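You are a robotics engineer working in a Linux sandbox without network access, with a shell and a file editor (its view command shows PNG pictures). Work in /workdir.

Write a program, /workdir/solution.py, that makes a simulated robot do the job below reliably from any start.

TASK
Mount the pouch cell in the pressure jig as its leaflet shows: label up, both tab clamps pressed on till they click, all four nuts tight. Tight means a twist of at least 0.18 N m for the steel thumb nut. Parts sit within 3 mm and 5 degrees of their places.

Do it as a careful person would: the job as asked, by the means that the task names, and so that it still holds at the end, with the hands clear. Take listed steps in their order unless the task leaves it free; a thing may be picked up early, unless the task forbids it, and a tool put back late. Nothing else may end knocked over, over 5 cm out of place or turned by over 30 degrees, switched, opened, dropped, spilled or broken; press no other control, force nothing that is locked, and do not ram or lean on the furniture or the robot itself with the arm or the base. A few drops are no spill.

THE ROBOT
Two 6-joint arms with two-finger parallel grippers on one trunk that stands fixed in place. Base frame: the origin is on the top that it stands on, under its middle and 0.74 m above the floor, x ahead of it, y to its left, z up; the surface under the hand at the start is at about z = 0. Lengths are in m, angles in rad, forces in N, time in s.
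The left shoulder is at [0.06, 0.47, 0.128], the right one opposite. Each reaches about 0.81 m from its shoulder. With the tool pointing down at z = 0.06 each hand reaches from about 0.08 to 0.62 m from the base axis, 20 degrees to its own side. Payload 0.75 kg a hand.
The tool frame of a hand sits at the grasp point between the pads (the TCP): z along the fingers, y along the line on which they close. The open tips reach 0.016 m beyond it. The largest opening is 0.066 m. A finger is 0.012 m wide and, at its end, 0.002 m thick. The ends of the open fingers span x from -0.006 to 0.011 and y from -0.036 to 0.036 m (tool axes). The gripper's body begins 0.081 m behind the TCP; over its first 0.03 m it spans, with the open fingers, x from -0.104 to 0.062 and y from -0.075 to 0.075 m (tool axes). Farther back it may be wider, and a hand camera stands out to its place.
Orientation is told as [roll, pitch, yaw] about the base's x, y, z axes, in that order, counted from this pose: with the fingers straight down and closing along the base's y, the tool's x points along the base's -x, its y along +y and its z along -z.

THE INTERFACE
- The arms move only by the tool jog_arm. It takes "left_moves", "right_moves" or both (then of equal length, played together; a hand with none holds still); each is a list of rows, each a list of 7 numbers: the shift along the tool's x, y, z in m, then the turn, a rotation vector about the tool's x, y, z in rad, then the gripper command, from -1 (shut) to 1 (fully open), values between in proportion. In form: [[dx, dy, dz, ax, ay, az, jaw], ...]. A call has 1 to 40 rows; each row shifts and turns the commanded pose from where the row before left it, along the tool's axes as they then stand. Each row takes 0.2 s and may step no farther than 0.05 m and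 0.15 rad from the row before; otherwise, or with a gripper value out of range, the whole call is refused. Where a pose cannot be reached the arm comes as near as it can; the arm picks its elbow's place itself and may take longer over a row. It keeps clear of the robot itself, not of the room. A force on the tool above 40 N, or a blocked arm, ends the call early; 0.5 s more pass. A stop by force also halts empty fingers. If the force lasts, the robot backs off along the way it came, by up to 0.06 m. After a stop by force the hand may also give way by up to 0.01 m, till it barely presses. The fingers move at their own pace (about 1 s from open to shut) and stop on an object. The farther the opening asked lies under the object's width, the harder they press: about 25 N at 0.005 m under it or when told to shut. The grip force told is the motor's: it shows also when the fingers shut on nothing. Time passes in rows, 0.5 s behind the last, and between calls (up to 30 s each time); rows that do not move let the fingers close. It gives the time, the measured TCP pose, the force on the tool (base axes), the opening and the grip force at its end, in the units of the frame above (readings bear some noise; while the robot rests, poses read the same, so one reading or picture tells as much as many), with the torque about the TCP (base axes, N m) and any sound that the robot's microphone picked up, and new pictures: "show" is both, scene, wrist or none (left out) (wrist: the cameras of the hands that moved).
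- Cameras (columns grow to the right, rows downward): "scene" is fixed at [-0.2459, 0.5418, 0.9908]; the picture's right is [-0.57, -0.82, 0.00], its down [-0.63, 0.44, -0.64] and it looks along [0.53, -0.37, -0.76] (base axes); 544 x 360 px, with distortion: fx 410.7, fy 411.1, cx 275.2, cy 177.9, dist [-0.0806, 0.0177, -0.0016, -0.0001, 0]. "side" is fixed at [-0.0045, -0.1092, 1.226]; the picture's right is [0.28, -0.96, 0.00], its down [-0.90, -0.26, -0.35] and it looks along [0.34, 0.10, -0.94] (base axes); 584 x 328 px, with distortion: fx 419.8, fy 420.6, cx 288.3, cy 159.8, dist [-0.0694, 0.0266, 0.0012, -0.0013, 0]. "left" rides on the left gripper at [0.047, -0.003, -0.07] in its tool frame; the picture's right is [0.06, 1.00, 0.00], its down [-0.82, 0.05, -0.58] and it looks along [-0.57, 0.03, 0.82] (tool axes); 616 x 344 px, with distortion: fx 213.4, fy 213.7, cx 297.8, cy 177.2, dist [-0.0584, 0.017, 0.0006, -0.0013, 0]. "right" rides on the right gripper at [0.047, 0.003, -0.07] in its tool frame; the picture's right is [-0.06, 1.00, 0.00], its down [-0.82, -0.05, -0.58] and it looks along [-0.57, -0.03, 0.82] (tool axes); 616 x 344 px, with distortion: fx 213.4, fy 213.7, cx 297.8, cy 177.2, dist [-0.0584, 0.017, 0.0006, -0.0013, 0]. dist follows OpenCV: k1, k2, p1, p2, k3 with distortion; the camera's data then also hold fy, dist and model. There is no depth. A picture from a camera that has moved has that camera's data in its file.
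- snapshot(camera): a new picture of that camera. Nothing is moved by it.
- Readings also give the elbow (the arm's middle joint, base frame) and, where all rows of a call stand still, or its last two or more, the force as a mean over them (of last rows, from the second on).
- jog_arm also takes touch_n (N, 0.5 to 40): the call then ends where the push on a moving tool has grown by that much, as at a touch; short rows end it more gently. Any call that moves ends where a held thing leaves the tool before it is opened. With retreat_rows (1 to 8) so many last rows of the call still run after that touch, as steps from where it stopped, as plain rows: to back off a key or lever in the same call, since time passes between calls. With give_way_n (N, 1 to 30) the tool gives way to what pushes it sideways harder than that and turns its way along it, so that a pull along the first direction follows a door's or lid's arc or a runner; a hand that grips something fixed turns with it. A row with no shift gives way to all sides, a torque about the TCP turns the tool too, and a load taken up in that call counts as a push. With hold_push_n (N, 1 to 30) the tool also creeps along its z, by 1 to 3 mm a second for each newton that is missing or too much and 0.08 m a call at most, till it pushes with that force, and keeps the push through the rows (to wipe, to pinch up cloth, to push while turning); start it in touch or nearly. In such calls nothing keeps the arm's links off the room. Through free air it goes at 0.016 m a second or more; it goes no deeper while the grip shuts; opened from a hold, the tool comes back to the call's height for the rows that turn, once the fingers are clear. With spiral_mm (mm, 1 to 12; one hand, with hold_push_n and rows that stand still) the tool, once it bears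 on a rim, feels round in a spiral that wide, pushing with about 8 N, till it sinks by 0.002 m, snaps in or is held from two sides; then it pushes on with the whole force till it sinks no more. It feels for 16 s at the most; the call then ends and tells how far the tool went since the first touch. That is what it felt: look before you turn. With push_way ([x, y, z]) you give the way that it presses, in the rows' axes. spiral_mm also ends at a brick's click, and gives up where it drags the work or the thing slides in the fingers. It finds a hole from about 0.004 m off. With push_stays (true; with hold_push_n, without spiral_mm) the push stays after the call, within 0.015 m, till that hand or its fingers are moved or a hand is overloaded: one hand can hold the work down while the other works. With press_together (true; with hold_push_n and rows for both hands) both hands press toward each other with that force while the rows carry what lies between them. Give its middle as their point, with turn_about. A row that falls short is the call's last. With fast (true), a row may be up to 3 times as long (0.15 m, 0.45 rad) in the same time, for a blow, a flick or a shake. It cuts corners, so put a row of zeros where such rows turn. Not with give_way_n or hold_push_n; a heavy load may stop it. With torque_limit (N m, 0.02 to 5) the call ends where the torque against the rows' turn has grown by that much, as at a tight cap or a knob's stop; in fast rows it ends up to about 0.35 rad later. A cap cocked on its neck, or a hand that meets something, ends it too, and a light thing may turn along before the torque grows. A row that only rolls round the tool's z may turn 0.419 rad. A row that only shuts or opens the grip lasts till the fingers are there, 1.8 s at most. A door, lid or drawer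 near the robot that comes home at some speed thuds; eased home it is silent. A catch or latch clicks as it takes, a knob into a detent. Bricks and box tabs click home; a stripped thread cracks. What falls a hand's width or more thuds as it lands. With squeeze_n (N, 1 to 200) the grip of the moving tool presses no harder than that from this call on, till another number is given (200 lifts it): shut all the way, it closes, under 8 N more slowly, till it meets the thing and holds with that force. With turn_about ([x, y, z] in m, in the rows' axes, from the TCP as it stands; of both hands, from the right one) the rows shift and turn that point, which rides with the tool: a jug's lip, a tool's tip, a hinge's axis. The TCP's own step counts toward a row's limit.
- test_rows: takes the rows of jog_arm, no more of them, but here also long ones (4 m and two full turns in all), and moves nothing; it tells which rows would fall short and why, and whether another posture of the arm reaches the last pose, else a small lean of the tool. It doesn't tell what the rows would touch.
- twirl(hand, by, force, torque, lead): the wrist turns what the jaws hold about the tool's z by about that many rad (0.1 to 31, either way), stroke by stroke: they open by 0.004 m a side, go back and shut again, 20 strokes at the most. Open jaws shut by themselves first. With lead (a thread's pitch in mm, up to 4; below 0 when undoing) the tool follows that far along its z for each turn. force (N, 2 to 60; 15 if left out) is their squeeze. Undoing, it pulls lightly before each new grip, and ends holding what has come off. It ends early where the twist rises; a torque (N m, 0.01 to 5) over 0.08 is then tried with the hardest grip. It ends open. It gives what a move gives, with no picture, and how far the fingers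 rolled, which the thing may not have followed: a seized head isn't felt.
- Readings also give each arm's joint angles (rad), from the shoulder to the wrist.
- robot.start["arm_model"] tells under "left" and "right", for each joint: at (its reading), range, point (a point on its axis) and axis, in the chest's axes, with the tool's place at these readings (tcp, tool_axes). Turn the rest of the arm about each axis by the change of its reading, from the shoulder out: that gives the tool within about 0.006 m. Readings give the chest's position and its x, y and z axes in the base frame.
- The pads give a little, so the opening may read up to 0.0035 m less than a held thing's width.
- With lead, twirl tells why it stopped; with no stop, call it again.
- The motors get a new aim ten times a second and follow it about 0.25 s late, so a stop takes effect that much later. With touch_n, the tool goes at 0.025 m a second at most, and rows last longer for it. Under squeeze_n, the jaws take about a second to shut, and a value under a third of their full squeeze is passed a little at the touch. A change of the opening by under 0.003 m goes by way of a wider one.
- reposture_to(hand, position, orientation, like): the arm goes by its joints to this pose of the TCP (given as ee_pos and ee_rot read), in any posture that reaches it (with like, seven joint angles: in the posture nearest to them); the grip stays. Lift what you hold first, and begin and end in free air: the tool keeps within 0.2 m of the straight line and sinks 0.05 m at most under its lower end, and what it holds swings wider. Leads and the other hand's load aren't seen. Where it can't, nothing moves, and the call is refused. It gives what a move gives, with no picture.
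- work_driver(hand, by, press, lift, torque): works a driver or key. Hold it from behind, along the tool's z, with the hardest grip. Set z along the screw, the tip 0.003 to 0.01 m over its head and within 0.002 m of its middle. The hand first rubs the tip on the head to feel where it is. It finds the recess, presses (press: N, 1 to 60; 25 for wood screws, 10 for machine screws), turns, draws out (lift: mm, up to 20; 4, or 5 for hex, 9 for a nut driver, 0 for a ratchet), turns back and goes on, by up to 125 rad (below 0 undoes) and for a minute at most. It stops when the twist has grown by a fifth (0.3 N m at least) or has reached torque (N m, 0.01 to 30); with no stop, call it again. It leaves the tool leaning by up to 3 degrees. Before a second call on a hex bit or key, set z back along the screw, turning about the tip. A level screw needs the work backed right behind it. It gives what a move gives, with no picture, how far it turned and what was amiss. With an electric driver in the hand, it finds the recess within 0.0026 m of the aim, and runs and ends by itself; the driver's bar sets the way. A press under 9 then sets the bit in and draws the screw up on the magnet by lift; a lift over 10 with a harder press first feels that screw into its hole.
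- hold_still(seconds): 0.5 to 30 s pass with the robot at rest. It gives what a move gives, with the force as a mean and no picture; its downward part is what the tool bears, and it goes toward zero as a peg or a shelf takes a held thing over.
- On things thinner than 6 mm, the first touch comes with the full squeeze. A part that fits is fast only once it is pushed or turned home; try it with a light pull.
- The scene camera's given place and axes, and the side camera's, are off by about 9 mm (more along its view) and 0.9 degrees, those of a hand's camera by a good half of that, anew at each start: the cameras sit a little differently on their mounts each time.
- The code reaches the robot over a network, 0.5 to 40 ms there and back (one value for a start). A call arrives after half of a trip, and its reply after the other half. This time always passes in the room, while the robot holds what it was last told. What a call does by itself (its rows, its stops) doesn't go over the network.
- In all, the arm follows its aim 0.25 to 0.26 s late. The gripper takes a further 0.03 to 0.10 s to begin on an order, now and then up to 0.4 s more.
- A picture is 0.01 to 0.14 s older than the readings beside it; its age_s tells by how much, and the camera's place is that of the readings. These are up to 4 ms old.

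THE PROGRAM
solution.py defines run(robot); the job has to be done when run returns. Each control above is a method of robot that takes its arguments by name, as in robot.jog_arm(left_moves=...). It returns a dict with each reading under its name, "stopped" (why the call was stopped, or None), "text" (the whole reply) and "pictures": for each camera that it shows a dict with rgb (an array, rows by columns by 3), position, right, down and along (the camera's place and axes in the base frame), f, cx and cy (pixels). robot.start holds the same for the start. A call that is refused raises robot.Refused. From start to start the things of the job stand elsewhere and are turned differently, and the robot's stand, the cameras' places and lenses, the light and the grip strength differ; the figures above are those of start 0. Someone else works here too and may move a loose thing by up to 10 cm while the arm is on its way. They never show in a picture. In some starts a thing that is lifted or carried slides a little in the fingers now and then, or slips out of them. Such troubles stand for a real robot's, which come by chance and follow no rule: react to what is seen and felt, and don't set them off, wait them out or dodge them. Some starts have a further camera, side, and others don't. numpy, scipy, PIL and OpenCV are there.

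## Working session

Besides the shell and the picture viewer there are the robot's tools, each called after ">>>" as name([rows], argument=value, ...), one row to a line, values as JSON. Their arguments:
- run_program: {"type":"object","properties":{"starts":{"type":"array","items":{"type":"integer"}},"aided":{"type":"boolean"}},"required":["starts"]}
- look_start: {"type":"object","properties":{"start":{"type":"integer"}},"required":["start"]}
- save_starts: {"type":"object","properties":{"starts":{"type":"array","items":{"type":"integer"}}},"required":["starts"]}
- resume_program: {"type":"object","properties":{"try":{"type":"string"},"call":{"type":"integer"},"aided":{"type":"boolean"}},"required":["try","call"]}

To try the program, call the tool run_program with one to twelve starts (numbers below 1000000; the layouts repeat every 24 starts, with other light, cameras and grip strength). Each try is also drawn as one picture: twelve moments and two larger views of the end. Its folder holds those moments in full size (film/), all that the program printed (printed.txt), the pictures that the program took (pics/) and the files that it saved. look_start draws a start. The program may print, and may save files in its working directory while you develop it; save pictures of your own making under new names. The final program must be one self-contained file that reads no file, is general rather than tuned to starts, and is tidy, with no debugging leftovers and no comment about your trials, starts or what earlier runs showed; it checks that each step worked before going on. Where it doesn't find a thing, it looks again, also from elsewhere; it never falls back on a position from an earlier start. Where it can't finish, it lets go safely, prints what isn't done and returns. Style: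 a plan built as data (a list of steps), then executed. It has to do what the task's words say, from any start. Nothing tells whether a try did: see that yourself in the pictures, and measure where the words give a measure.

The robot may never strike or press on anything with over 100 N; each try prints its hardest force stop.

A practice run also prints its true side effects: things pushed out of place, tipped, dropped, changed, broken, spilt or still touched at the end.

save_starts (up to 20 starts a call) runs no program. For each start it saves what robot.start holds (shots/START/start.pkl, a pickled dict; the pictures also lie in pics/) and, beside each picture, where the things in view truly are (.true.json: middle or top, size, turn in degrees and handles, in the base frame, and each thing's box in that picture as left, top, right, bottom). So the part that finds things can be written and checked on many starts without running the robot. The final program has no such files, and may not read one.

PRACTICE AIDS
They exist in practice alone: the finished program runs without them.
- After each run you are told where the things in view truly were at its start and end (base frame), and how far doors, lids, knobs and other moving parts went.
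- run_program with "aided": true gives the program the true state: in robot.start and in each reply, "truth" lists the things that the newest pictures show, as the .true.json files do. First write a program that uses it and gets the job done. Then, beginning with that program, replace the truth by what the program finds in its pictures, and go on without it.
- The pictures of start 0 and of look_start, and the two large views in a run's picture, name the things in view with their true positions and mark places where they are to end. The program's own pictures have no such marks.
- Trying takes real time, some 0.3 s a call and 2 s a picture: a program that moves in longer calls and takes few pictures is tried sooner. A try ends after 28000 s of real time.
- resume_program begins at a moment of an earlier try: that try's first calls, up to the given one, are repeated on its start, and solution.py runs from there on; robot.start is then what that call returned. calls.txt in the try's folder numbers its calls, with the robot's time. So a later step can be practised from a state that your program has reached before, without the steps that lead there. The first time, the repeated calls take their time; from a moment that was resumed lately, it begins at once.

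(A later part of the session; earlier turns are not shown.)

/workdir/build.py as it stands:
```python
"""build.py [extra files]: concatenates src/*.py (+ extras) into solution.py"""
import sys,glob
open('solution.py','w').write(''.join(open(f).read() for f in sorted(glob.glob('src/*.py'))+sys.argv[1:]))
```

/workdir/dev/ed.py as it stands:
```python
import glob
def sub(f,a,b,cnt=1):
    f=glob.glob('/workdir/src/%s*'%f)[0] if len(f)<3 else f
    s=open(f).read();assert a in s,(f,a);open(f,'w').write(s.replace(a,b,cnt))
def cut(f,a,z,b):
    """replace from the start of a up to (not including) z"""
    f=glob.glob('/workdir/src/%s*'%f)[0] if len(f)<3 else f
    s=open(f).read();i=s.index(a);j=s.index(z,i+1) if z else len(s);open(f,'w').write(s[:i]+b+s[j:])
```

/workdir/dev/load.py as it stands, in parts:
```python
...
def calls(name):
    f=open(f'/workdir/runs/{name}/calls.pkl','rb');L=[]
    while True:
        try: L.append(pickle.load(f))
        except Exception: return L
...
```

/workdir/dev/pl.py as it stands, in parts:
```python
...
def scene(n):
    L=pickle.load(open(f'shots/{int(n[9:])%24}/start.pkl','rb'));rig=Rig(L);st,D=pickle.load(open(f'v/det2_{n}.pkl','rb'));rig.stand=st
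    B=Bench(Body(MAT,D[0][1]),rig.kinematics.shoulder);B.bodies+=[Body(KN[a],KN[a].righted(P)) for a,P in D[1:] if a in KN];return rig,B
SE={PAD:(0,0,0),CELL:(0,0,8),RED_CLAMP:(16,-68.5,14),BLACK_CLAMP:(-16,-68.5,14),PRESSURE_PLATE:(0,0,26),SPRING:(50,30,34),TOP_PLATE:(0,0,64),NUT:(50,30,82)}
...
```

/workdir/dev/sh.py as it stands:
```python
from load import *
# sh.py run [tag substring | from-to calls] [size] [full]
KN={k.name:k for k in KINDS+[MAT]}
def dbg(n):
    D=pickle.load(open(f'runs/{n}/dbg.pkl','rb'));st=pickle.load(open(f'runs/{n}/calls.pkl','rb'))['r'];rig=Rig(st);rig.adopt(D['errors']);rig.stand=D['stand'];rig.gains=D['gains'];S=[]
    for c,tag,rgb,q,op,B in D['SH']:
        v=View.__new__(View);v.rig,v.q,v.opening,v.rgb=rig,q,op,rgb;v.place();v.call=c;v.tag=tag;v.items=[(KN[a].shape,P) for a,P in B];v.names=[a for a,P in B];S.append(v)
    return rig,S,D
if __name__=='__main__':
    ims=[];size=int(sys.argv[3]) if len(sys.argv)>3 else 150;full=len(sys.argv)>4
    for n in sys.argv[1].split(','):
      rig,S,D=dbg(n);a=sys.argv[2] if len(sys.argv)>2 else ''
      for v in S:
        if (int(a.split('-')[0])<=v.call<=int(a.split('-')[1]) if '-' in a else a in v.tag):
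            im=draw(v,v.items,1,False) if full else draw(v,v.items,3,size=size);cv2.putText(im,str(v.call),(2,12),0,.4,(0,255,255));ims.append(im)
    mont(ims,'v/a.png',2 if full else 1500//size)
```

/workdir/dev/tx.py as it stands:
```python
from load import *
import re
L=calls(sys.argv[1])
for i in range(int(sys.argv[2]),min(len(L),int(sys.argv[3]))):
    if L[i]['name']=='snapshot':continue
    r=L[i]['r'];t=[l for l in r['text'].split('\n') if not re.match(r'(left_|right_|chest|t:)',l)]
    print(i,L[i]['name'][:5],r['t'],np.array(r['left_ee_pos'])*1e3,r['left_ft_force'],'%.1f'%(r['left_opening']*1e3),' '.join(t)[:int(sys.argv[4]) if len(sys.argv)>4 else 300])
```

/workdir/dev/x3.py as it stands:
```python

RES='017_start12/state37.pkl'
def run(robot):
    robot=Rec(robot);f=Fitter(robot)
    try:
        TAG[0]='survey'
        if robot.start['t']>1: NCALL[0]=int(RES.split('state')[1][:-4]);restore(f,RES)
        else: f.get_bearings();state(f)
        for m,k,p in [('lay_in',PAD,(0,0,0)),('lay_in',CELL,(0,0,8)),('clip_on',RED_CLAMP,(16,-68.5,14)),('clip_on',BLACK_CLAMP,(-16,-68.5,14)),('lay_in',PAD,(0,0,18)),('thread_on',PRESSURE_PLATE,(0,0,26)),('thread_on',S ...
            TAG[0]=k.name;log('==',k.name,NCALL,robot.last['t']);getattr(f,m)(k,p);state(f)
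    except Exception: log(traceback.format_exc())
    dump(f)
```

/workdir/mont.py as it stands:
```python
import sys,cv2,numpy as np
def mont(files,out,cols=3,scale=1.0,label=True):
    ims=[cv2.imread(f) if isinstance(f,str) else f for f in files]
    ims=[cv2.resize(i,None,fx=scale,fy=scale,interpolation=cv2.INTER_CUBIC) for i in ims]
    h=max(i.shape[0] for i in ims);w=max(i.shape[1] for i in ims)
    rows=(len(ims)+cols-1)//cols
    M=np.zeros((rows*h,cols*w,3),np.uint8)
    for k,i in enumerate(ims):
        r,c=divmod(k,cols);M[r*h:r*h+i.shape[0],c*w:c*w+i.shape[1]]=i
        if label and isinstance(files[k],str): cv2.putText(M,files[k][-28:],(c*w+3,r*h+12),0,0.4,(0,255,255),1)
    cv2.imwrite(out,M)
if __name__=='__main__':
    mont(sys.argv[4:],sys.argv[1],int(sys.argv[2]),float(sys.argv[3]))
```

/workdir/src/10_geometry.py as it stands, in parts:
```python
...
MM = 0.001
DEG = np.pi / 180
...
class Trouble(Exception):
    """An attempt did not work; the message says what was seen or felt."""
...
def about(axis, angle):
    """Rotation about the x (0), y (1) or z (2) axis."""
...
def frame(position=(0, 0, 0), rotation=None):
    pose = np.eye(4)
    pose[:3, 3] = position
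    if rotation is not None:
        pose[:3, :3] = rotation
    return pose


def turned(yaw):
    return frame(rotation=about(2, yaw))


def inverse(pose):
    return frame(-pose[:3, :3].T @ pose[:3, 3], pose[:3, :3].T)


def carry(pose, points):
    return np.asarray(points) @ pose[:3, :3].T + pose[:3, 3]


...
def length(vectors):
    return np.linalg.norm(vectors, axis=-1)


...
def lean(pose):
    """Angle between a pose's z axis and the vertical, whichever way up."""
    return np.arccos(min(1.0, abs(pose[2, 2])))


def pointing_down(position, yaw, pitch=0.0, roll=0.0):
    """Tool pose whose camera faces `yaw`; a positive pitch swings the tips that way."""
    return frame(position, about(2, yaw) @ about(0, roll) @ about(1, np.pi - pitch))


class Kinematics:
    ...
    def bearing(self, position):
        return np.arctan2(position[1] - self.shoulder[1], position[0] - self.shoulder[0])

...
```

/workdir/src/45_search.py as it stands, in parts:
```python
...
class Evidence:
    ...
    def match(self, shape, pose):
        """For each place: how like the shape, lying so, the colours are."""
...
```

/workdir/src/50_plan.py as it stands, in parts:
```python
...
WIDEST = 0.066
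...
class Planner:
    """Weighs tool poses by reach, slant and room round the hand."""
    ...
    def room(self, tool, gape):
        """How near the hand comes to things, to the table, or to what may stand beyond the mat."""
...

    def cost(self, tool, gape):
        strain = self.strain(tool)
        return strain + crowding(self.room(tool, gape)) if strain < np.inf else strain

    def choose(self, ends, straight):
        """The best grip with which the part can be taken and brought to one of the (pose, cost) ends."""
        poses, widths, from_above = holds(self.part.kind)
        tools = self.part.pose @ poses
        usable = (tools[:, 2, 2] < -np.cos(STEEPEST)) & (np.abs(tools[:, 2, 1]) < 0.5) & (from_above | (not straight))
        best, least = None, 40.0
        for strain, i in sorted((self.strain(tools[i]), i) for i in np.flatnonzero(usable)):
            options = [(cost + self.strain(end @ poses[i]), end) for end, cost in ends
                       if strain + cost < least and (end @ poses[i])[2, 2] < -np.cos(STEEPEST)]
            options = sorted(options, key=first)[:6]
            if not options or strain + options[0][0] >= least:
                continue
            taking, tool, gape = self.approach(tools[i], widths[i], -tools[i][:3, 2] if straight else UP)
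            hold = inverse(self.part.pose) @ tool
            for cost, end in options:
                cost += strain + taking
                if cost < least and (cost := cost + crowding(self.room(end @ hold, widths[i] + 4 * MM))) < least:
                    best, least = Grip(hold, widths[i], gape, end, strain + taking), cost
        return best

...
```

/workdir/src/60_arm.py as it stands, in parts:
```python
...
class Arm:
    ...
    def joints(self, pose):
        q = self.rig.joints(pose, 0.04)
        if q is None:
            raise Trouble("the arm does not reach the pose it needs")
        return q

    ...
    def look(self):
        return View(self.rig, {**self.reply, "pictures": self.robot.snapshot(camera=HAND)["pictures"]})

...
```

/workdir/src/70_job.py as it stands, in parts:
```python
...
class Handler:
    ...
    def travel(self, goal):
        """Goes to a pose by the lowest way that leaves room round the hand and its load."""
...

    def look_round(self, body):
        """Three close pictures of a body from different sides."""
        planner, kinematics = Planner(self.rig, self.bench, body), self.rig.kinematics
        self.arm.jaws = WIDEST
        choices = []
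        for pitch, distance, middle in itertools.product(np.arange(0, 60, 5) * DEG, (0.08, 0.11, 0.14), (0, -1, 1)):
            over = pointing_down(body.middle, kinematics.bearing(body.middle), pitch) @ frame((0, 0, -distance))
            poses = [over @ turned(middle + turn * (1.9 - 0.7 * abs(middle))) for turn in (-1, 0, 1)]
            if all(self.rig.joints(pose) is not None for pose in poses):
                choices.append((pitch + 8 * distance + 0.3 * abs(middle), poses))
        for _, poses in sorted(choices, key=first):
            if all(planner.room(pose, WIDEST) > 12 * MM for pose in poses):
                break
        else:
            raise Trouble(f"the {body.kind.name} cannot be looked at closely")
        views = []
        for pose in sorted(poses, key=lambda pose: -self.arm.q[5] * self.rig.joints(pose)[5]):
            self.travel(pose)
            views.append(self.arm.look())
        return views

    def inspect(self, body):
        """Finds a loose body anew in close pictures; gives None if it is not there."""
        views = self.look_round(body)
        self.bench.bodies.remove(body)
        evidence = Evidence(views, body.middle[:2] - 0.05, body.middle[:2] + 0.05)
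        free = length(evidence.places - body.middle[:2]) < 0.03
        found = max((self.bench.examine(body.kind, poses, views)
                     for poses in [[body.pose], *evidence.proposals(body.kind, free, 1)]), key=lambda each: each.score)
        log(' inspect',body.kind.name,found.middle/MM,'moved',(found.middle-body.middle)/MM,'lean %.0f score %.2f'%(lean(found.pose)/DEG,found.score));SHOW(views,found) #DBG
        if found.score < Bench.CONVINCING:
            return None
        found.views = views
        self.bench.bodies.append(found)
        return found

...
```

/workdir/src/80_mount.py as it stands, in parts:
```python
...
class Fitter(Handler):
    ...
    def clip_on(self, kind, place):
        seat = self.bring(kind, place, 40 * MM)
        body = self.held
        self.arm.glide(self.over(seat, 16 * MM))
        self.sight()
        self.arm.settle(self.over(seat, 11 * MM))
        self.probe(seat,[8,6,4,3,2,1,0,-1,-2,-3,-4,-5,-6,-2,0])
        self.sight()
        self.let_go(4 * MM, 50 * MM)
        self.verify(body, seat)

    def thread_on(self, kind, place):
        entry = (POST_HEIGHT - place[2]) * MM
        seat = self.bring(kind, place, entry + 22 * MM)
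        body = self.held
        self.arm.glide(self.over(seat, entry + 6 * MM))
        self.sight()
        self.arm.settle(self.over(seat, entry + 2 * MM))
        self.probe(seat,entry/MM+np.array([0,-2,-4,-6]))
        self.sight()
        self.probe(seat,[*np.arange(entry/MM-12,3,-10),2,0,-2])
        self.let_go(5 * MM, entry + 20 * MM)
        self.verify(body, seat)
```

```bash
cd /workdir && cat > dev/e1.py <<'EOF'
from ed import *
cut('70','    def look_round','    def inspect','''    def look_round(self, body):
        """Three close pictures of a body from different sides."""
        self.arm.jaws = WIDEST
        poses = Planner(self.rig, self.bench, body).viewpoints()
        views = []
        for pose in sorted(poses, key=lambda pose: -self.arm.q[5] * self.rig.joints(pose)[5]):
            self.travel(pose)
            views.append(self.arm.look())
        return views

''')
cut('50','    def cost(self','    def choose','''    def viewpoints(self):
        """Three tool poses close over the part, with the camera on different sides of it."""
        middle, choices = self.part.middle, []
        for pitch, distance, side in itertools.product(np.arange(-45, 70, 5) * DEG, (0.08, 0.11, 0.14), (0, -1, 1)):
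            over = pointing_down(middle, self.rig.kinematics.bearing(middle), pitch) @ frame((0, 0, -distance))
            poses = [over @ turned(side + turn * (1.9 - 0.7 * abs(side))) for turn in (-1, 0, 1)]
            if all(self.rig.joints(pose) is not None for pose in poses):
                choices.append((abs(pitch) + 8 * distance + 0.3 * abs(side), poses))
        for _, poses in sorted(choices, key=first):
            if all(self.room(pose, WIDEST) > 12 * MM for pose in poses):
                return poses
        raise Trouble(f"the {self.part.kind.name} cannot be looked at closely")

''')
EOF
python dev/e1.py && cat > dev/pl3.py <<'EOF'
from pl import *
for n in G:
    rig,B=scene(n);o=[];t0=time.time()
    for b in B.bodies:
        if b.kind not in SE: continue
        try:
            P=Planner(rig,B,b).viewpoints();d=length(P[1][:3,3]-b.middle)*1e3;l=lean(P[1])/DEG
            if d>81 or l>1:o.append('%s:%.0f/%.0f'%(b.kind.name[:2],l,d))
        except Trouble: o.append(b.kind.name+' NONE')
    print(n[9:],'%.1fs'%(time.time()-t0),*o)
EOF
python dev/pl3.py; sed -i "s#^RES=.*#RES='019_start12/state64.pkl'#" dev/x3.py; python build.py dev/rec.py dev/x3.py
```

```text
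1 0.4s sp:10/110 sp:15/80 th:30/80
13 0.4s re:20/110 bl:20/80 th:20/80 th:25/80
14 0.4s si:5/80 sp:5/80 bl:35/80 th:15/80 th:20/80 th:5/80
16 0.6s sp:10/80 sp:25/80 thumb nut NONE
2 0.7s re:5/80 sp:15/80 sp:5/80 th:5/80 th:35/80
20 0.7s si:15/80 sp:15/80 sp:25/80 sp:35/80 th:20/110 th:25/80
21 0.5s bl:30/80 th:10/80 th:15/80 th:20/80
22 0.4s po:20/80 si:5/80 sp:5/80 sp:10/80 sp:25/80 th:15/80 th:25/80
3 0.5s si:5/80 sp:10/80 sp:35/110 sp:25/80 th:5/80 th:10/80 th:25/80
4 0.5s sp:5/80 sp:5/80 sp:10/80 bl:30/80
5 0.5s si:15/80 sp:5/80 sp:5/110 th:5/80 th:5/80 th:30/80
6 0.6s si:10/80 sp:5/110 sp:25/80 th:5/80 th:10/80
24 0.9s si:15/80 sp:15/80 bl:20/80 th:15/80 th:25/80
31 0.7s sp:5/80 th:10/80 th:35/80
32 0.5s si:15/110 sp:10/80 sp:30/80 th:25/80
33 0.4s si:20/80 sp:25/80 sp:30/80 sp:5/80 th:5/80 th:5/80 th:15/80
34 0.5s si:10/80 sp:15/80 sp:10/80 sp:10/110
35 0.4s si:20/80 sp:10/80 sp:5/80 bl:10/80 th:25/80 th:20/80
36 0.8s po:20/80 si:10/80 sp:5/80 sp:15/80 sp:30/80 bl:10/80 th:5/80 th:5/80
39 0.8s sp:5/80 sp:10/80 bl:10/110 th:10/80 th:20/80 th:10/80
41 0.7s si:10/80 si:5/80 sp:10/80 sp:15/80 sp:25/80 th:5/80
42 0.8s si:15/80 sp:10/80 bl:10/80 th:5/80 th:10/80 th:5/80
43 0.9s re:20/80 sp:0/110 bl:25/80 th:15/80
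47 0.9s si:10/80 re:5/80 sp:15/80 sp:5/110 th:5/80 th:5/80
```

>>> resume_program(try="019_start12", call=64, aided=true)

```text
start 12: the program ran to its end; ended at 183 s after 79 calls; force stops 0; side effects: pj clamp red is still touched; picture: runs/020_start12/film.png
truly, at the start (base frame, m): jig base middle [0.346, 0.228, 0.056], turned 8.0 degrees; silicone pad middle [0.131, 0.223, 0.004], turned 117.0 degrees; silicone pad middle [0.212, 0.427, 0.01], turned 5.0 degrees; pouch cell middle [0.122, 0.339, 0.005], turned 16.0 degrees; pressure plate middle [0.368, 0.393, 0.02], turned -108.0 degrees; black top plate middle [0.475, 0.12, 0.021], turned -90.0 degrees; blue spring middle [0.261, 0.351, 0.021], turned 144.0 degrees; blue spring middle [0.391, -0.012, 0.021], turned -24.0 degrees; blue spring middle [0.526, -0.07, 0.021], turned -37.0 degrees; blue spring middle [0.4, -0.076, 0.021], turned -117.0 degrees; black tab clamp middle [0.338, -0.074, 0.016], turned 47.0 degrees; red tab clamp middle [0.511, 0.381, 0.016], turned 64.0 degrees; steel thumb nut middle [0.153, 0.099, 0.007], turned 138.0 degrees; steel thumb nut middle [0.261, -0.068, 0.013], turned -125.0 degrees; steel thumb nut middle [0.438, 0.009, 0.013], turned -141.0 degrees; steel thumb nut middle [0.323, 0.101, 0.013], turned -100.0 degrees
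truly, at the end (base frame, m): jig base middle [0.346, 0.228, 0.056], turned 8.0 degrees; silicone pad middle [0.343, 0.25, 0.026], turned -172.0 degrees; silicone pad middle [0.212, 0.427, 0.01], turned 5.0 degrees; pouch cell middle [0.345, 0.232, 0.035], turned 8.0 degrees; pressure plate middle [0.368, 0.393, 0.02], turned -108.0 degrees; black top plate middle [0.475, 0.12, 0.021], turned -90.0 degrees; blue spring middle [0.261, 0.351, 0.021], turned 144.0 degrees; blue spring middle [0.391, -0.012, 0.021], turned -24.0 degrees; blue spring middle [0.526, -0.07, 0.021], turned -37.0 degrees; blue spring middle [0.4, -0.076, 0.021], turned -117.0 degrees; black tab clamp middle [0.338, -0.074, 0.016], turned 47.0 degrees; red tab clamp middle [0.369, 0.185, 0.059], turned 8.0 degrees; steel thumb nut middle [0.153, 0.099, 0.007], turned 138.0 degrees; steel thumb nut middle [0.261, -0.068, 0.013], turned -125.0 degrees; steel thumb nut middle [0.438, 0.009, 0.013], turned -141.0 degrees; steel thumb nut middle [0.323, 0.101, 0.013], turned -100.0 degrees
```

```bash
cd /workdir && ./lg 020_start12; python dev/tx.py 020_start12 60 80 400
```

```text
== pouch cell [64] 70.2
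 inspect pouch cell [114.5 353.5   4.8] moved [0.9 0.4 0.1] lean 1 score 0.39
 plan None 1.7
  confirm [ 0.7 -0.1  0.2] 0.47
  confirm [-0.5 -0.5  0.1] 0.45
   settle 1 [ 0.3 -0.3 -0.1] bias [-0.9  2.5 -0.4  2.3 -0.2 -0.1]
  closed 49.1 20.0N
  hold [-0.  -0.3 -0.7] [-8.5  0.4 -0.6] 0.15 open 49.2
  hold [-0.8 -1.6  1.2] [-8.8  1.  -0.1] 0.35 open 49.1
 inspect pouch cell [122.9 275.7   4.7] moved [ 1.3 -0.2 -1.5] lean 1 score 0.47
 plan 0.0 None
  confirm [ 0.3 -0.5 -0. ] 0.54
  confirm [-0.2 -0.4  0.4] 0.51
   settle 2 [ 0.2 -0.2  0.3] bias [-0.2  1.6 -1.3  3.   0.2 -2.4]
  closed 48.8 19.4N
  hold [-0.6  0.4  0. ] [ 0.2 -0.4 -0. ] 0.42 open 48.8
  hold [ 0.2 -0.1 -0.2] [-0.4  0.1 -0. ] 0.49 open 48.8
  jig [ 0.1  0.2 -0.1] [ 0.  -0.1 -0. ] 0.60
  hold [-0. -0. -0.] [-0.  0.  0.] 0.47 open 48.8
  jig [ 0.2 -0.2  0.3] [-0.  -0.1  0. ] 0.41
   settle 5 [ 0.1 -0.2  0.3] bias [-0.7 -0.1  1.  -0.1 -1.9 -3.9]
   probe 11.5 [0.5 0.6 2.3] [1.6, -1.2, 4.3] []
  jig [-0.  -0.  -0.2] [-0.1  0.1 -0. ] 0.54
 VERIFY [-0.4 -0.3 -1.3] [-1.4  1.1 -0.2] 0.39
== red tab clamp [117] 143.0
 inspect red tab clamp [507.7 371.1  20.6] moved [0.  0.2 0.2] lean 22 score 0.56
 plan 0.6 None
  confirm [0.2 0.2 0.1] 0.52
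  confirm [ 0.1 -0.1  0.3] 0.53
   settle 6 [-0.5  0.4 -0.2] bias [ 0.4 -0.7  0.6 -0.8 -3.9 -0.3]
  closed 18.1 19.7N
  hold [ 0.1  0.2 -0.4] [ 2.1 -0.4 -0.8] 0.60 open 18.1
  hold [-0.3 -0.  -0.3] [-0.1  1.   0.2] 0.58 open 18.1
  jig [-0.1  0.1  0.2] [ 0.2 -0.2  0. ] 0.46
  hold [ 0.2  0.  -0.3] [ 0.8 -0.9 -0.3] 0.53 open 18.1
  jig [-0.2 -0.   0.4] [ 0.1  0.1 -0. ] 0.45
TypeError: Arm.settle() missing 1 required positional argument: 'within'
60 jog_a 154.5 [509.6 377.5  70.5] [6.2, -1.5, -0.7] 33.9 left joints allow a turn about the tool's z of: [2.618, -3.316]
62 jog_a 156.1 [510.1 377.3  57.6] [2.8, -0.6, 0.2] 33.9 left joints allow a turn about the tool's z of: [2.618, -3.491]
63 jog_a 157.6 [508.8 377.7  36.7] [-3.5, -0.4, 0.4] 33.9 left joints allow a turn about the tool's z of: [2.618, -3.491]
65 jog_a 159.5 [509.5 377.1  31.8] [-3.7, 0.2, -0.9] 33.9 left joints allow a turn about the tool's z of: [2.618, -3.491]
66 jog_a 161.4 [510.9 377.1  33.6] [1.6, -0.4, 0.3] 33.9 left joints allow a turn about the tool's z of: [2.618, -3.491]
67 jog_a 163.3 [510.1 377.9  33.3] [-1.1, 1.3, -0.9] 33.9 left joints allow a turn about the tool's z of: [2.618, -3.491]
68 jog_a 165.2 [509.8 377.6  33.4] [0.1, 0.5, 0.6] 33.9 left joints allow a turn about the tool's z of: [2.618, -3.491]
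69 jog_a 167.2 [510.2 375.4  32.9] [-3.4, -0.2, -1.3] 33.9 left joints allow a turn about the tool's z of: [2.618, -3.491]
70 jog_a 169.1 [510.6 376.4  33.6] [1.5, -0.1, -0.4] 33.9 left joints allow a turn about the tool's z of: [2.618, -3.491]
71 jog_a 171.0 [509.6 377.3  32.8] [0.8, -0.9, 0.8] 33.9 left joints allow a turn about the tool's z of: [2.618, -3.491]
72 jog_a 172.5 [509.  377.4  32.4] [-4.7, 1.0, 0.2] 18.1 left joints allow a turn about the tool's z of: [2.618, -3.491]
73 jog_a 173.7 [509.1 377.4  32.6] [-5.7, -0.1, 0.0] 18.1 left joints allow a turn about the tool's z of: [2.618, -3.491]
74 jog_a 175.7 [509.3 378.3  65.4] [1.9, -0.6, -2.9] 18.1 left joints allow a turn about the tool's z of: [2.618, -3.316]
76 jog_a 181.2 [372.  179.3  99.2] [-3.0, 2.3, -1.4] 18.1 left joints allow a turn about the tool's z of: [2.269, -3.665]
78 jog_a 183.1 [371.8 179.3  74.8] [-1.2, 3.4, -1.9] 18.1 left joints allow a turn about the tool's z of: [2.269, -3.665]
```

View /workdir/runs/020_start12/film.png

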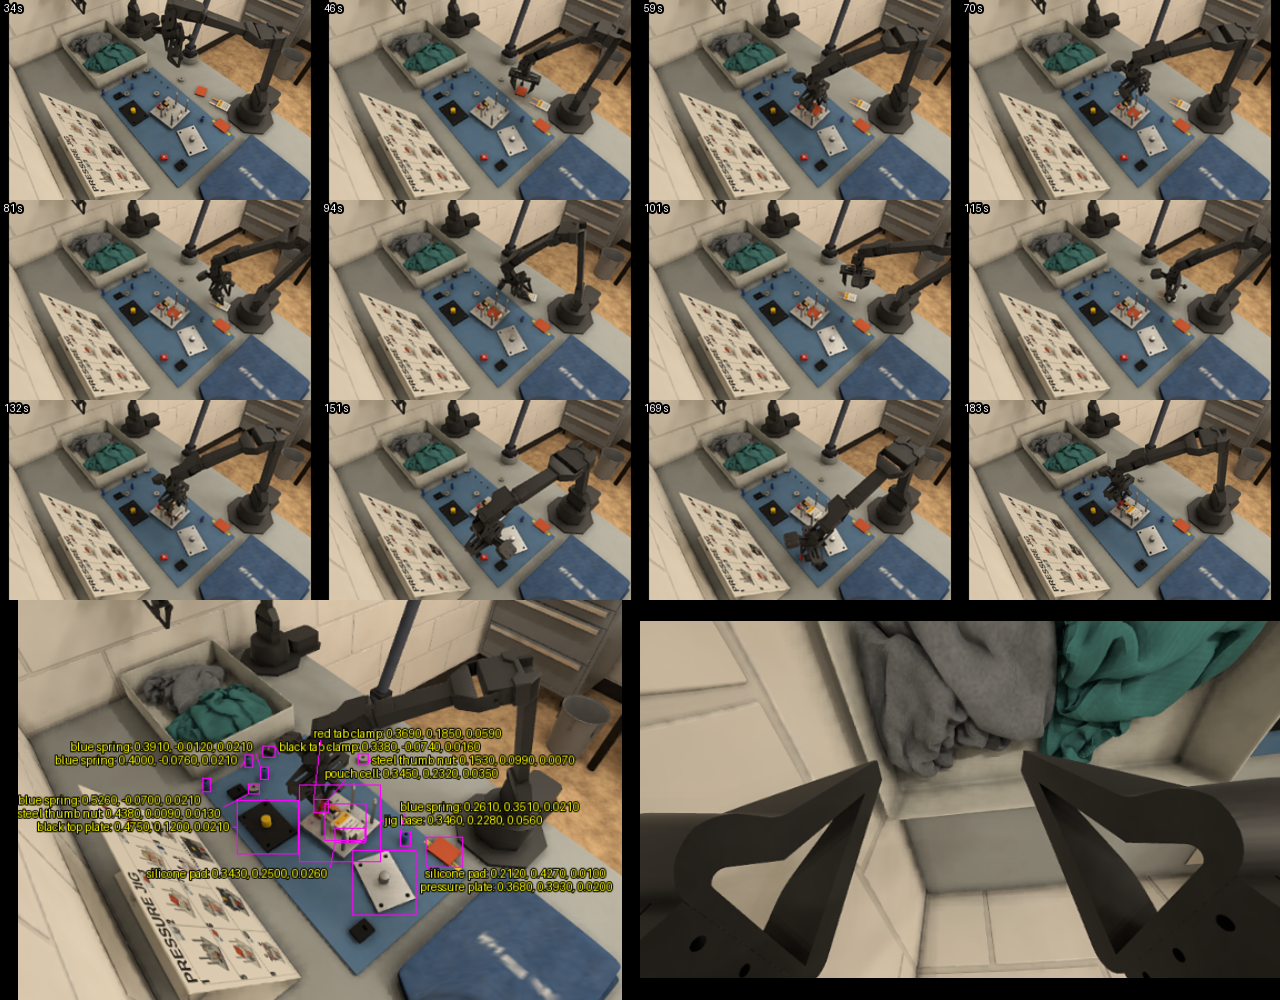

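```bash
cd /workdir && ls runs/020_start12; sed -n '116,118p' runs/020_start12/calls.txt; sed -i 's/self.arm.settle(self.over(seat, 11 \* MM))/self.arm.settle(self.over(seat, 11 * MM), 0.5 * MM)/; s/self.arm.settle(self.over(seat, entry + 2 \* MM))/self.arm.settle(self.over(seat, entry + 2 * MM), 0.5 * MM)/' src/80_mount.py; sed -i "s#^RES=.*#RES='020_start12/state117.pkl'#" dev/x3.py; python build.py dev/rec.py dev/x3.py; python dev/sh.py 020_start12 '' 180
```

```text
calls.pkl
calls.txt
dbg.pkl
film
film.png
log.txt
pics
printed.txt
solution.py
state117.pkl
116 143.0 s jog_arm
117 143.0 s snapshot
118 146.5 s jog_arm
```

>>> resume_program(try="020_start12", call=117, aided=true)

```text
start 12: the program ran to its end; ended at 437 s after 211 calls; force stops 0; side effects: none; picture: runs/021_start12/film.png
truly, at the start (base frame, m): jig base middle [0.346, 0.228, 0.056], turned 8.0 degrees; silicone pad middle [0.131, 0.223, 0.004], turned 117.0 degrees; silicone pad middle [0.212, 0.427, 0.01], turned 5.0 degrees; pouch cell middle [0.122, 0.339, 0.005], turned 16.0 degrees; pressure plate middle [0.368, 0.393, 0.02], turned -108.0 degrees; black top plate middle [0.475, 0.12, 0.021], turned -90.0 degrees; blue spring middle [0.261, 0.351, 0.021], turned 144.0 degrees; blue spring middle [0.391, -0.012, 0.021], turned -24.0 degrees; blue spring middle [0.526, -0.07, 0.021], turned -37.0 degrees; blue spring middle [0.4, -0.076, 0.021], turned -117.0 degrees; black tab clamp middle [0.338, -0.074, 0.016], turned 47.0 degrees; red tab clamp middle [0.511, 0.381, 0.016], turned 64.0 degrees; steel thumb nut middle [0.153, 0.099, 0.007], turned 138.0 degrees; steel thumb nut middle [0.261, -0.068, 0.013], turned -125.0 degrees; steel thumb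 nut middle [0.438, 0.009, 0.013], turned -141.0 degrees; steel thumb nut middle [0.323, 0.101, 0.013], turned -100.0 degrees
truly, at the end (base frame, m): jig base middle [0.346, 0.228, 0.056], turned 8.0 degrees; silicone pad middle [0.344, 0.25, 0.026], turned -172.0 degrees; silicone pad middle [0.344, 0.25, 0.044], turned 8.0 degrees; pouch cell middle [0.345, 0.233, 0.035], turned 8.0 degrees; pressure plate middle [0.344, 0.25, 0.061], turned -172.0 degrees; black top plate middle [0.475, 0.12, 0.021], turned -90.0 degrees; blue spring middle [0.298, 0.213, 0.071], turned 134.0 degrees; blue spring middle [0.391, -0.012, 0.021], turned -24.0 degrees; blue spring middle [0.526, -0.07, 0.021], turned -37.0 degrees; blue spring middle [0.4, -0.076, 0.021], turned -117.0 degrees; black tab clamp middle [0.337, 0.18, 0.04], turned 8.0 degrees; red tab clamp middle [0.37, 0.176, 0.04], turned 8.0 degrees; steel thumb nut middle [0.153, 0.099, 0.007], turned 138.0 degrees; steel thumb nut middle [0.261, -0.068, 0.013], turned -125.0 degrees; steel thumb nut middle [0.438, 0.009, 0.013], turned -141.0 degrees; steel thumb nut middle [0.323, 0.101, 0.013], turned -100.0 degrees
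```

```bash
cd /workdir && ./lg 021_start12; python dev/sh.py 021_start12 'clamp' 210
```

```text
== red tab clamp [117] 143.0
 inspect red tab clamp [507.7 371.1  20.6] moved [-0.   0.2  0.2] lean 22 score 0.56
 plan 0.6 None
  confirm [ 0.  -0.3  0.1] 0.50
  confirm [-0.   0.4  0.2] 0.51
   settle 3 [ 0.4 -0.2  0.5] bias [-0.4 -0.9  1.3 -0.5 -3.4 -3.5]
  closed 18.2 19.7N
  hold [-0.1 -0.3 -0.9] [ 2.4 -0.2 -0.7] 0.59 open 18.2
  hold [-0.2  0.5  0.1] [ 1.2  0.5 -0.1] 0.57 open 18.2
  jig [-0.3 -0.   0.3] [ 0.2 -0.1  0. ] 0.44
  hold [-0.2 -0.5 -0.2] [-1.   0.8  0. ] 0.54 open 18.2
  jig [ 0.2 -0.1 -0.4] [-0. -0. -0.] 0.45
   settle 3 [-0.1 -0.3  0.2] bias [-0.5 -1.6  1.2 -1.6 -4.5 -4.8]
   probe 8 [ 0.9 -1.2  0.6] [-2.2, 3.7, -1.0] []
   probe 6 [ 1.3 -1.5  2.2] [0.2, 0.6, 3.1] []
   probe 4 [ 1.6 -2.   4.1] [-2.1, 2.4, 4.4] []
   probe 3 [ 1.8 -2.2  5.1] [-2.5, 2.5, 5.9] []
   probe 2 [ 2.3 -2.6  5.9] [2.0, -1.3, 8.2] []
   probe 1 [ 2.8 -3.1  6.9] [-3.8, 5.0, 5.4] []
   probe 0 [ 3.1 -3.4  8. ] [-1.2, 0.2, 8.2] []
   probe -1 [ 3.5 -3.9  8.9] [0.3, 0.7, 9.8] []
   probe -2 [ 3.8 -4.1 10. ] [-0.2, 0.2, 10.4] []
   probe -3 [ 1.2 -6.4  4.4] [-1.7, -0.5, 3.7] []
   probe -4 [ 0.9 -6.4  5.4] [-0.6, 0.3, 5.1] []
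   probe -5 [ 0.8 -6.3  6.3] [-1.5, -1.1, 4.5] []
   probe -6 [ 1.  -6.5  7.3] [-3.9, 3.5, 6.4] []
   probe -2 [ 0.6 -6.3  3.3] [-3.8, 2.3, 0.0] []
   probe 0 [ 0.  -6.3  1.3] [1.0, -3.8, 0.7] []
  hold [ 0.4  0.  -0.1] [ 1.  -1.3 -0.4] 0.52 open 18.2
  jig [-0.1  0.1  0.2] [-0.  0.  0.] 0.40
  jig [0.  0.2 0.1] [ 0.  -0.1  0. ] 0.44
 VERIFY [0.1 1.  0.5] [-0.9  0.1  1.8] 0.07
== black tab clamp [163] 207.9
 inspect black tab clamp [326.7 -80.9  19.8] moved [0.4 0.3 0.1] lean 25 score 0.44
 plan 0.9 None
  confirm [-0.1 -0.   0.1] 0.60
  confirm [ 0.6 -0.3 -0.1] 0.72
   settle 2 [ 0.3  0.5 -0.8] bias [-2.3 -1.   3.3 -3.9 -5.9 -3. ]
  closed 18.0 20.0N
  hold [ 0.6 -0.8 -0.3] [ 0.2  0.1 -0.6] 0.61 open 18.0
  hold [-0.1  0.1  0.1] [0.  0.3 0.1] 0.63 open 18.0
  jig [ 0.1 -0.5 -0.3] [-0.1  0.2 -0.1] 0.52
  hold [ 0.1  0.  -0.1] [ 0.2 -0.6  0.3] 0.62 open 18.0
  jig [-0.   0.2  0.2] [ 0.  -0.   0.1] 0.48
   settle 6 [ 0.7 -0.5  1.1] bias [-0.9  0.9  0.5 -2.4 -5.5 -1.5]
   probe 8 [ 0.6 -0.   0.1] [-0.4, 1.5, -1.2] []
   probe 6 [ 0.  -0.5  0.6] [0.5, -0.9, 0.0] []
   probe 4 [ 0.5 -0.   0. ] [-0.5, 0.3, -0.4] []
   probe 3 [ 0.1 -0.   0.3] [-1.6, 2.6, -0.3] []
   probe 2 [ 0.4 -0.2  0.9] [-2.3, 4.2, -0.5] []
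   probe 1 [ 0.6 -0.1  0.2] [-0.2, -0.5, -1.2] []
   probe 0 [ 0.4 -0.   1. ] [1.2, -0.7, 1.1] []
   probe -1 [ 0.6 -0.3  1.3] [-0.1, 0.5, 0.9] []
   probe -2 [ 0.6 -0.4  2.3] [0.3, 0.2, 3.2] []
   probe -3 [0.  0.  2.4] [1.1, -2.0, 4.3] []
   probe -4 [ 0.  -0.1  3.3] [1.2, -2.3, 5.9] []
   probe -5 [ 0.  -0.2  4.4] [1.2, -0.7, 8.4] []
   probe -6 [ 0.  -0.1  5.4] [-1.0, 1.1, 9.3] []
   probe -2 [ 0.1 -0.3  1.5] [0.6, -1.7, 1.1] []
   probe 0 [ 0.1 -0.3 -0.5] [-0.6, -0.9, -4.0] []
  hold [0.2 0.2 0.2] [ 0.5 -0.9 -0.1] 0.66 open 17.8
  jig [0.  0.2 0.2] [ 0.1  0.2 -0. ] 0.41
  jig [ 0.2 -0.1 -0.2] [-0.1 -0.1 -0. ] 0.48
 VERIFY [0.3 0.5 0. ] [ 0.1 -1.8 -0.2] 0.58
== silicone pad [211] 271.5
 inspect silicone pad [210.7 421.9  10.4] moved [0.  0.1 0.5] lean 0 score 0.63
 plan 1.8 None
  confirm [ 0.2 -0.  -0. ] 0.76
  confirm [ 0.   0.1 -0. ] 0.79
   settle 2 [0.  0.2 0.3] bias [-1.4  2.1 -1.6  1.2 -0.9 -2.3]
  closed 59.3 19.3N
  hold [0.2 0.4 0. ] [-0.1  0.  -0.4] 0.77 open 59.3
  hold [-0.  0.  0.] [ 0.1 -0.  -0.1] 0.70 open 59.3
  jig [ 0.2 -0.5  0.2] [-0.2  0.1 -0. ] 0.36
  hold [0. 0. 0.] [-0.1  0.1 -0. ] 0.74 open 59.3
  jig [ 0.3  0.3 -0.4] [-0.3 -0.3 -0.2] 0.43
   settle 6 [-0.4 -0.4  0.2] bias [-0.7  1.2  0.2  1.3 -3.5 -3.1]
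   probe 1.5 [ 0.6 -1.   4.6] [0.6, -0.7, 9.6] []
  jig [-0.2  0.3  0.4] [0.3 0.1 0.2] 0.44
 VERIFY [ 0.9 -0.9  2.7] [-1.7 -3.3 -0.5] 0.65
== pressure plate [245] 324.2
 inspect pressure plate [366.2 384.8  10.8] moved [0.2 0.  0.5] lean 0 score 0.77
 plan 0.1 None
  confirm [ 0.1  0.  -0. ] 0.77
  confirm [-0.1 -0.   0. ] 0.72
   settle 1 [-0.1 -0.3 -0.4] bias [-0.7  1.7 -0.2  1.3 -2.2 -3.3]
  closed 21.4 19.5N
  hold [-0.2 -0.1 -0. ] [-0.3 -0.2 -0. ] 0.62 open 21.4
  hold [ 0.1  0.  -0. ] [-0.2  0.  -0.1] 0.61 open 21.4
  jig [0. 0. 0.] [0. 0. 0.] 0.00
  hold [-0. -0. -0.] [0. 0. 0.] 0.61 open 21.4
  jig [0. 0. 0.] [0. 0. 0.] 0.00
   settle 6 [ 0.2 -0.4  0.9] bias [-0.6  1.9  1.7 -3.1 -5.9 -4. ]
   probe 57.0 [-0.8  0.4 -0.4] [-1.1, 2.4, -4.9] []
   probe 55.0 [-0.7  0.6  0.1] [-3.0, 2.4, -4.2] []
   probe 53.0 [-0.9  0.5  0.4] [-4.5, 3.0, -5.4] []
   probe 51.0 [ 0.3 -0.4  0.6] [-2.7, 2.8, -3.0] []
  hold [-0. -0. -0.] [-0.  0.  0.] 0.68 open 21.4
  jig [0. 0. 0.] [0. 0. 0.] 0.00
   probe 45.0 [-0.2  0.   0.5] [2.3, -3.2, -1.8] []
   probe 35.0 [-0.  -0.2  0.1] [2.8, -3.2, -0.9] []
   probe 25.0 [ 0.5 -0.2  0.2] [4.3, -2.9, -2.0] []
   probe 15.0 [ 0.1 -0.1 -0.3] [4.5, -4.2, -1.9] []
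   probe 5.0 [-0.2  0.3  0.3] [2.2, -1.9, -2.3] []
   probe 2 [-0.2  0.1 -0.1] [-1.7, 0.4, -4.5] []
   probe 0 [-0.1  0.1  0.3] [-2.4, 2.0, -3.7] []
   probe -2 [-0.1  0.2  2.2] [-1.8, 0.4, 0.9] []
  jig [-0.6 -0.1 -0.1] [0.1 0.1 0.1] 0.47
 VERIFY [0.6 0.6 0.8] [ 0.   0.6 -0.2] 0.68
== spring [289] 386.5
 inspect spring [258.4 344.9  21.4] moved [ 0.2  0.2 -0.1] lean 0 score 0.61
 plan 0.1 None
  confirm [-0.1 -0.1  0.1] 0.56
  confirm [ 0.1 -0.1  0.2] 0.50
   settle 1 [0.  0.4 0.3] bias [-1.2  2.3 -0.6  0.  -2.2 -4.5]
  closed 14.8 19.7N
  hold [-0.5  0.   0.9] [ 0.8 -0.3  0. ] 0.64 open 14.8
  hold [-0.  -0.1  0.4] [ 0.4 -0.1 -0. ] 0.55 open 14.8
  jig [ 0.4 -0.1  0. ] [-0.1 -0.2 -0.1] 0.66
  hold [0.  0.  0.2] [ 0.3 -0.1  0. ] 0.54 open 14.8
  jig [-0.1  0.1  0.1] [ 0.1  0.1 -0. ] 0.66
   settle 3 [-0.   0.2  0.3] bias [-2.1  1.8 -0.1  0.2 -1.3 -6.1]
   probe 49.0 [0.2 0.1 0. ] [2.8, -2.1, -0.8] []
   probe 47.0 [-0.4 -0.  -0.4] [-0.3, -0.5, -2.4] []
   probe 45.0 [ 0.2 -0.6  1.4] [1.8, -0.9, 0.1] []
   probe 43.0 [-0.6  0.6  0.3] [1.1, -0.9, -0.7] []
  hold [-0.1 -0.1  0.1] [-0.1  0.1 -0. ] 0.50 open 14.8
  jig [ 0.1 -0.1  0.2] [ 0.  -0.1  0. ] 0.52
   probe 37.0 [-0.2  0.4  0.1] [1.0, -1.1, -0.2] []
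   probe 27.0 [-0.5  0.3 -0.4] [0.9, 0.5, -0.6] []
   probe 17.0 [-0.   0.   0.3] [1.2, -1.0, -0.9] []
   probe 7.0 [-0.1  0.3 -0.6] [-0.1, 0.6, -1.6] []
   probe 2 [-0.4  0.  -0. ] [-0.8, 1.2, -0.5] []
   probe 0 [-0.4  0.1  0.9] [-0.9, 0.9, 2.4] []
   probe -2 [-0.4 -0.   2.1] [-4.0, 5.8, 1.4] []
  jig [-0.   0.  -0.4] [-0.1 -0.   0. ] 0.51
 VERIFY [0.  0.1 1.4] [-0.5 -0.1 -0. ] 0.55
```

View /workdir/v/a.png

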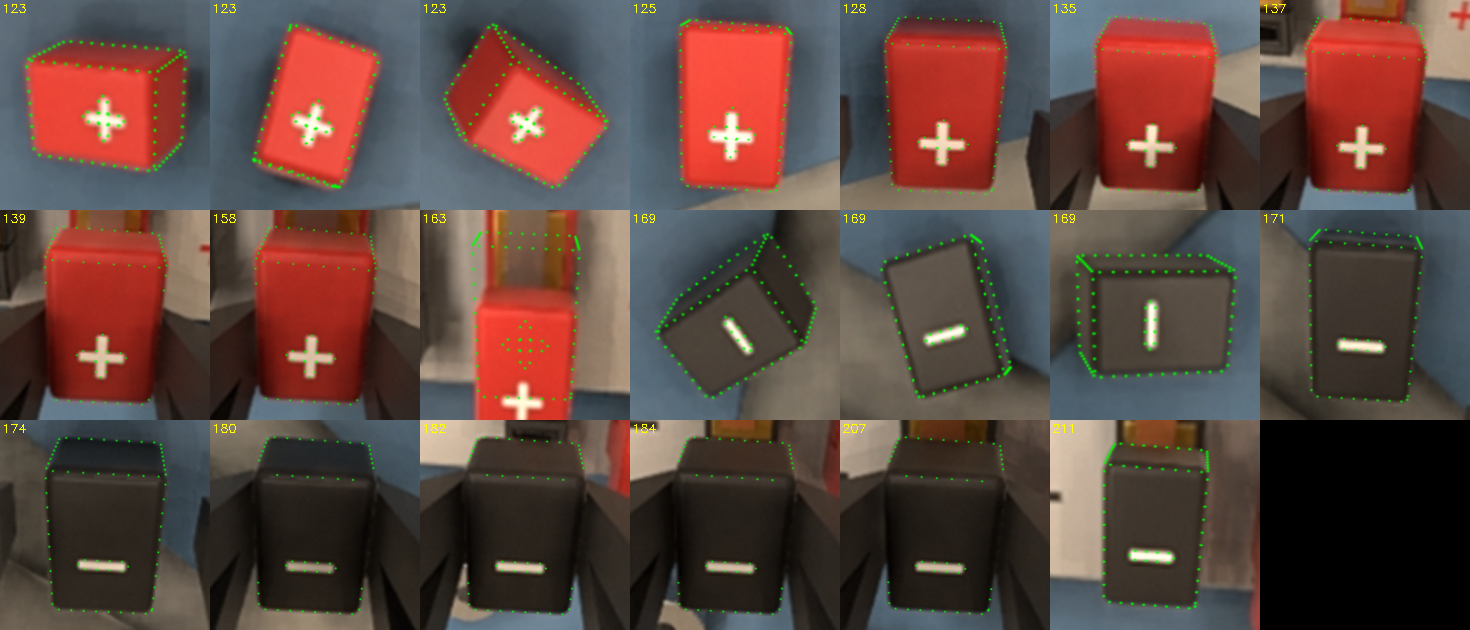

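```bash
cd /workdir && python - <<'EOF'
import sys;sys.path.insert(0,'dev')
from load import *
import re
L=calls('021_start12')
for i,l in enumerate(L):
    if l['name']=='snapshot':continue
    t=[x for x in l['r']['text'].split('\n') if not re.match(r'(left_|right_|chest|t:|left joints allow)',x)]
    if t and i: print(i+117,t)
print(L[30]['r'].keys())
print([ (t['name'],t.keys()) for t in L[0]['r']['truth']][:3])
EOF
```

```text
201 ['heard: snap']
208 ['heard: pop']
dict_keys(['stopped', 'text', 't', 'left_ee_pos', 'left_ee_rot', 'left_ft_force', 'left_torque', 'left_opening', 'left_gripper_force', 'left_joint angles', 'left_elbow', 'right_ee_pos', 'right_ee_rot', 'right_ft_force', 'right_torque', 'right_opening', 'right_gripper_force', 'right_joint angles', 'right_elbow', "left joints allow a turn about the tool's z of", 'chest position', 'chest axes', 'truth', 'pictures'])
[('jig base', dict_keys(['name', 'centre', 'size', 'yaw', 'tilt', 'foot_top_z'])), ('silicone pad', dict_keys(['name', 'centre', 'size', 'yaw', 'tilt', 'foot_top_z'])), ('silicone pad', dict_keys(['name', 'centre', 'size', 'yaw', 'tilt', 'foot_top_z']))]
```

```bash
cd /workdir && cat > dev/tr.py <<'EOF'
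from load import *
# tr.py run [call indices in this try] : truth in the jig frame
def injig(T):
    j=[t for t in T if t['name']=='jig base']
    if not j: return None
    j=j[0];J=frame(j['centre'],about(2,j['yaw']*DEG))@frame((0,.0225,-.0335))
    return j,[(t['name'],carry(inverse(J),t['centre'])/MM,round((t['yaw']-j['yaw']+90)%180-90,1),t['tilt']) for t in T if t is not j and length(carry(inverse(J),t['centre'])[:2])<.1]
if __name__=='__main__':
    L=calls(sys.argv[1]);I=[i for i,l in enumerate(L) if l['name']=='snapshot']
    for a in sys.argv[2:] or [I[-1]]:
        i=min(I,key=lambda i:abs(i-int(a)));r=injig(L[i]['r']['truth'])
        if r:
            print(i,L[i]['tag'],r[0]);[print('  ',*x) for x in r[1]]
EOF
python dev/tr.py 021_start12 90 94 128 172 211; python dev/sh.py 021_start12 228-245 150 full
```

```text
90 black tab clamp {'name': 'jig base', 'centre': [0.346, 0.228, 0.056], 'size': [0.13, 0.135, 0.099], 'yaw': 8.0, 'tilt': 0, 'foot_top_z': [0.006, 0.105]}
   silicone pad [ 0.1 -0.3  3.5] 0.0 0
   pouch cell [ -0.4 -18.4  12.5] 0.0 0
   black tab clamp [-15.6 -68.8  18.5] -1.0 0
   red tab clamp [ 16.5 -77.3  17.5] 0.0 0
94 black tab clamp {'name': 'jig base', 'centre': [0.346, 0.228, 0.056], 'size': [0.13, 0.135, 0.099], 'yaw': 8.0, 'tilt': 0, 'foot_top_z': [0.006, 0.105]}
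   silicone pad [ 0.1 -0.3  3.5] 0.0 0
   pouch cell [ -0.4 -18.4  12.5] 0.0 0
   black tab clamp [-16.6 -68.6  17.5] 0.0 1
   red tab clamp [ 16.5 -77.3  17.5] 0.0 0
128 silicone pad {'name': 'jig base', 'centre': [0.346, 0.228, 0.056], 'size': [0.13, 0.135, 0.099], 'yaw': 8.0, 'tilt': 0, 'foot_top_z': [0.006, 0.105]}
   silicone pad [ 0.1 -0.3  3.5] 0.0 0
   silicone pad [ 0.9 -1.4 24.5] -1.0 5
   pouch cell [ -0.4 -18.4  12.5] 0.0 0
   black tab clamp [-15.6 -68.8  17.5] 0.0 1
   red tab clamp [ 16.5 -77.3  17.5] 0.0 0
172 pressure plate {'name': 'jig base', 'centre': [0.346, 0.228, 0.056], 'size': [0.13, 0.135, 0.099], 'yaw': 8.0, 'tilt': 0, 'foot_top_z': [0.006, 0.105]}
   silicone pad [ 0.1 -0.3  3.5] 0.0 0
   silicone pad [ 1.1 -0.4 21.5] 0.0 0
   pouch cell [ -0.3 -17.4  12.5] 0.0 0
   pressure plate [ 1.1 -0.4 38.5] 0.0 0
   black tab clamp [-15.6 -68.8  17.5] 0.0 1
   red tab clamp [ 16.5 -77.3  17.5] 0.0 0
211 spring {'name': 'jig base', 'centre': [0.346, 0.228, 0.056], 'size': [0.13, 0.135, 0.099], 'yaw': 8.0, 'tilt': 0, 'foot_top_z': [0.006, 0.105]}
   silicone pad [ 1.1 -0.4  3.5] 0.0 0
   silicone pad [ 1.1 -0.4 21.5] 0.0 0
   pouch cell [ -0.3 -17.4  12.5] 0.0 0
   pressure plate [ 1.1 -0.4 38.5] 0.0 0
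   blue spring [-49.6 -30.7  48.5] -54.0 0
   black tab clamp [-15.6 -68.8  17.5] 0.0 2
   red tab clamp [ 16.5 -77.3  17.5] 0.0 0
```

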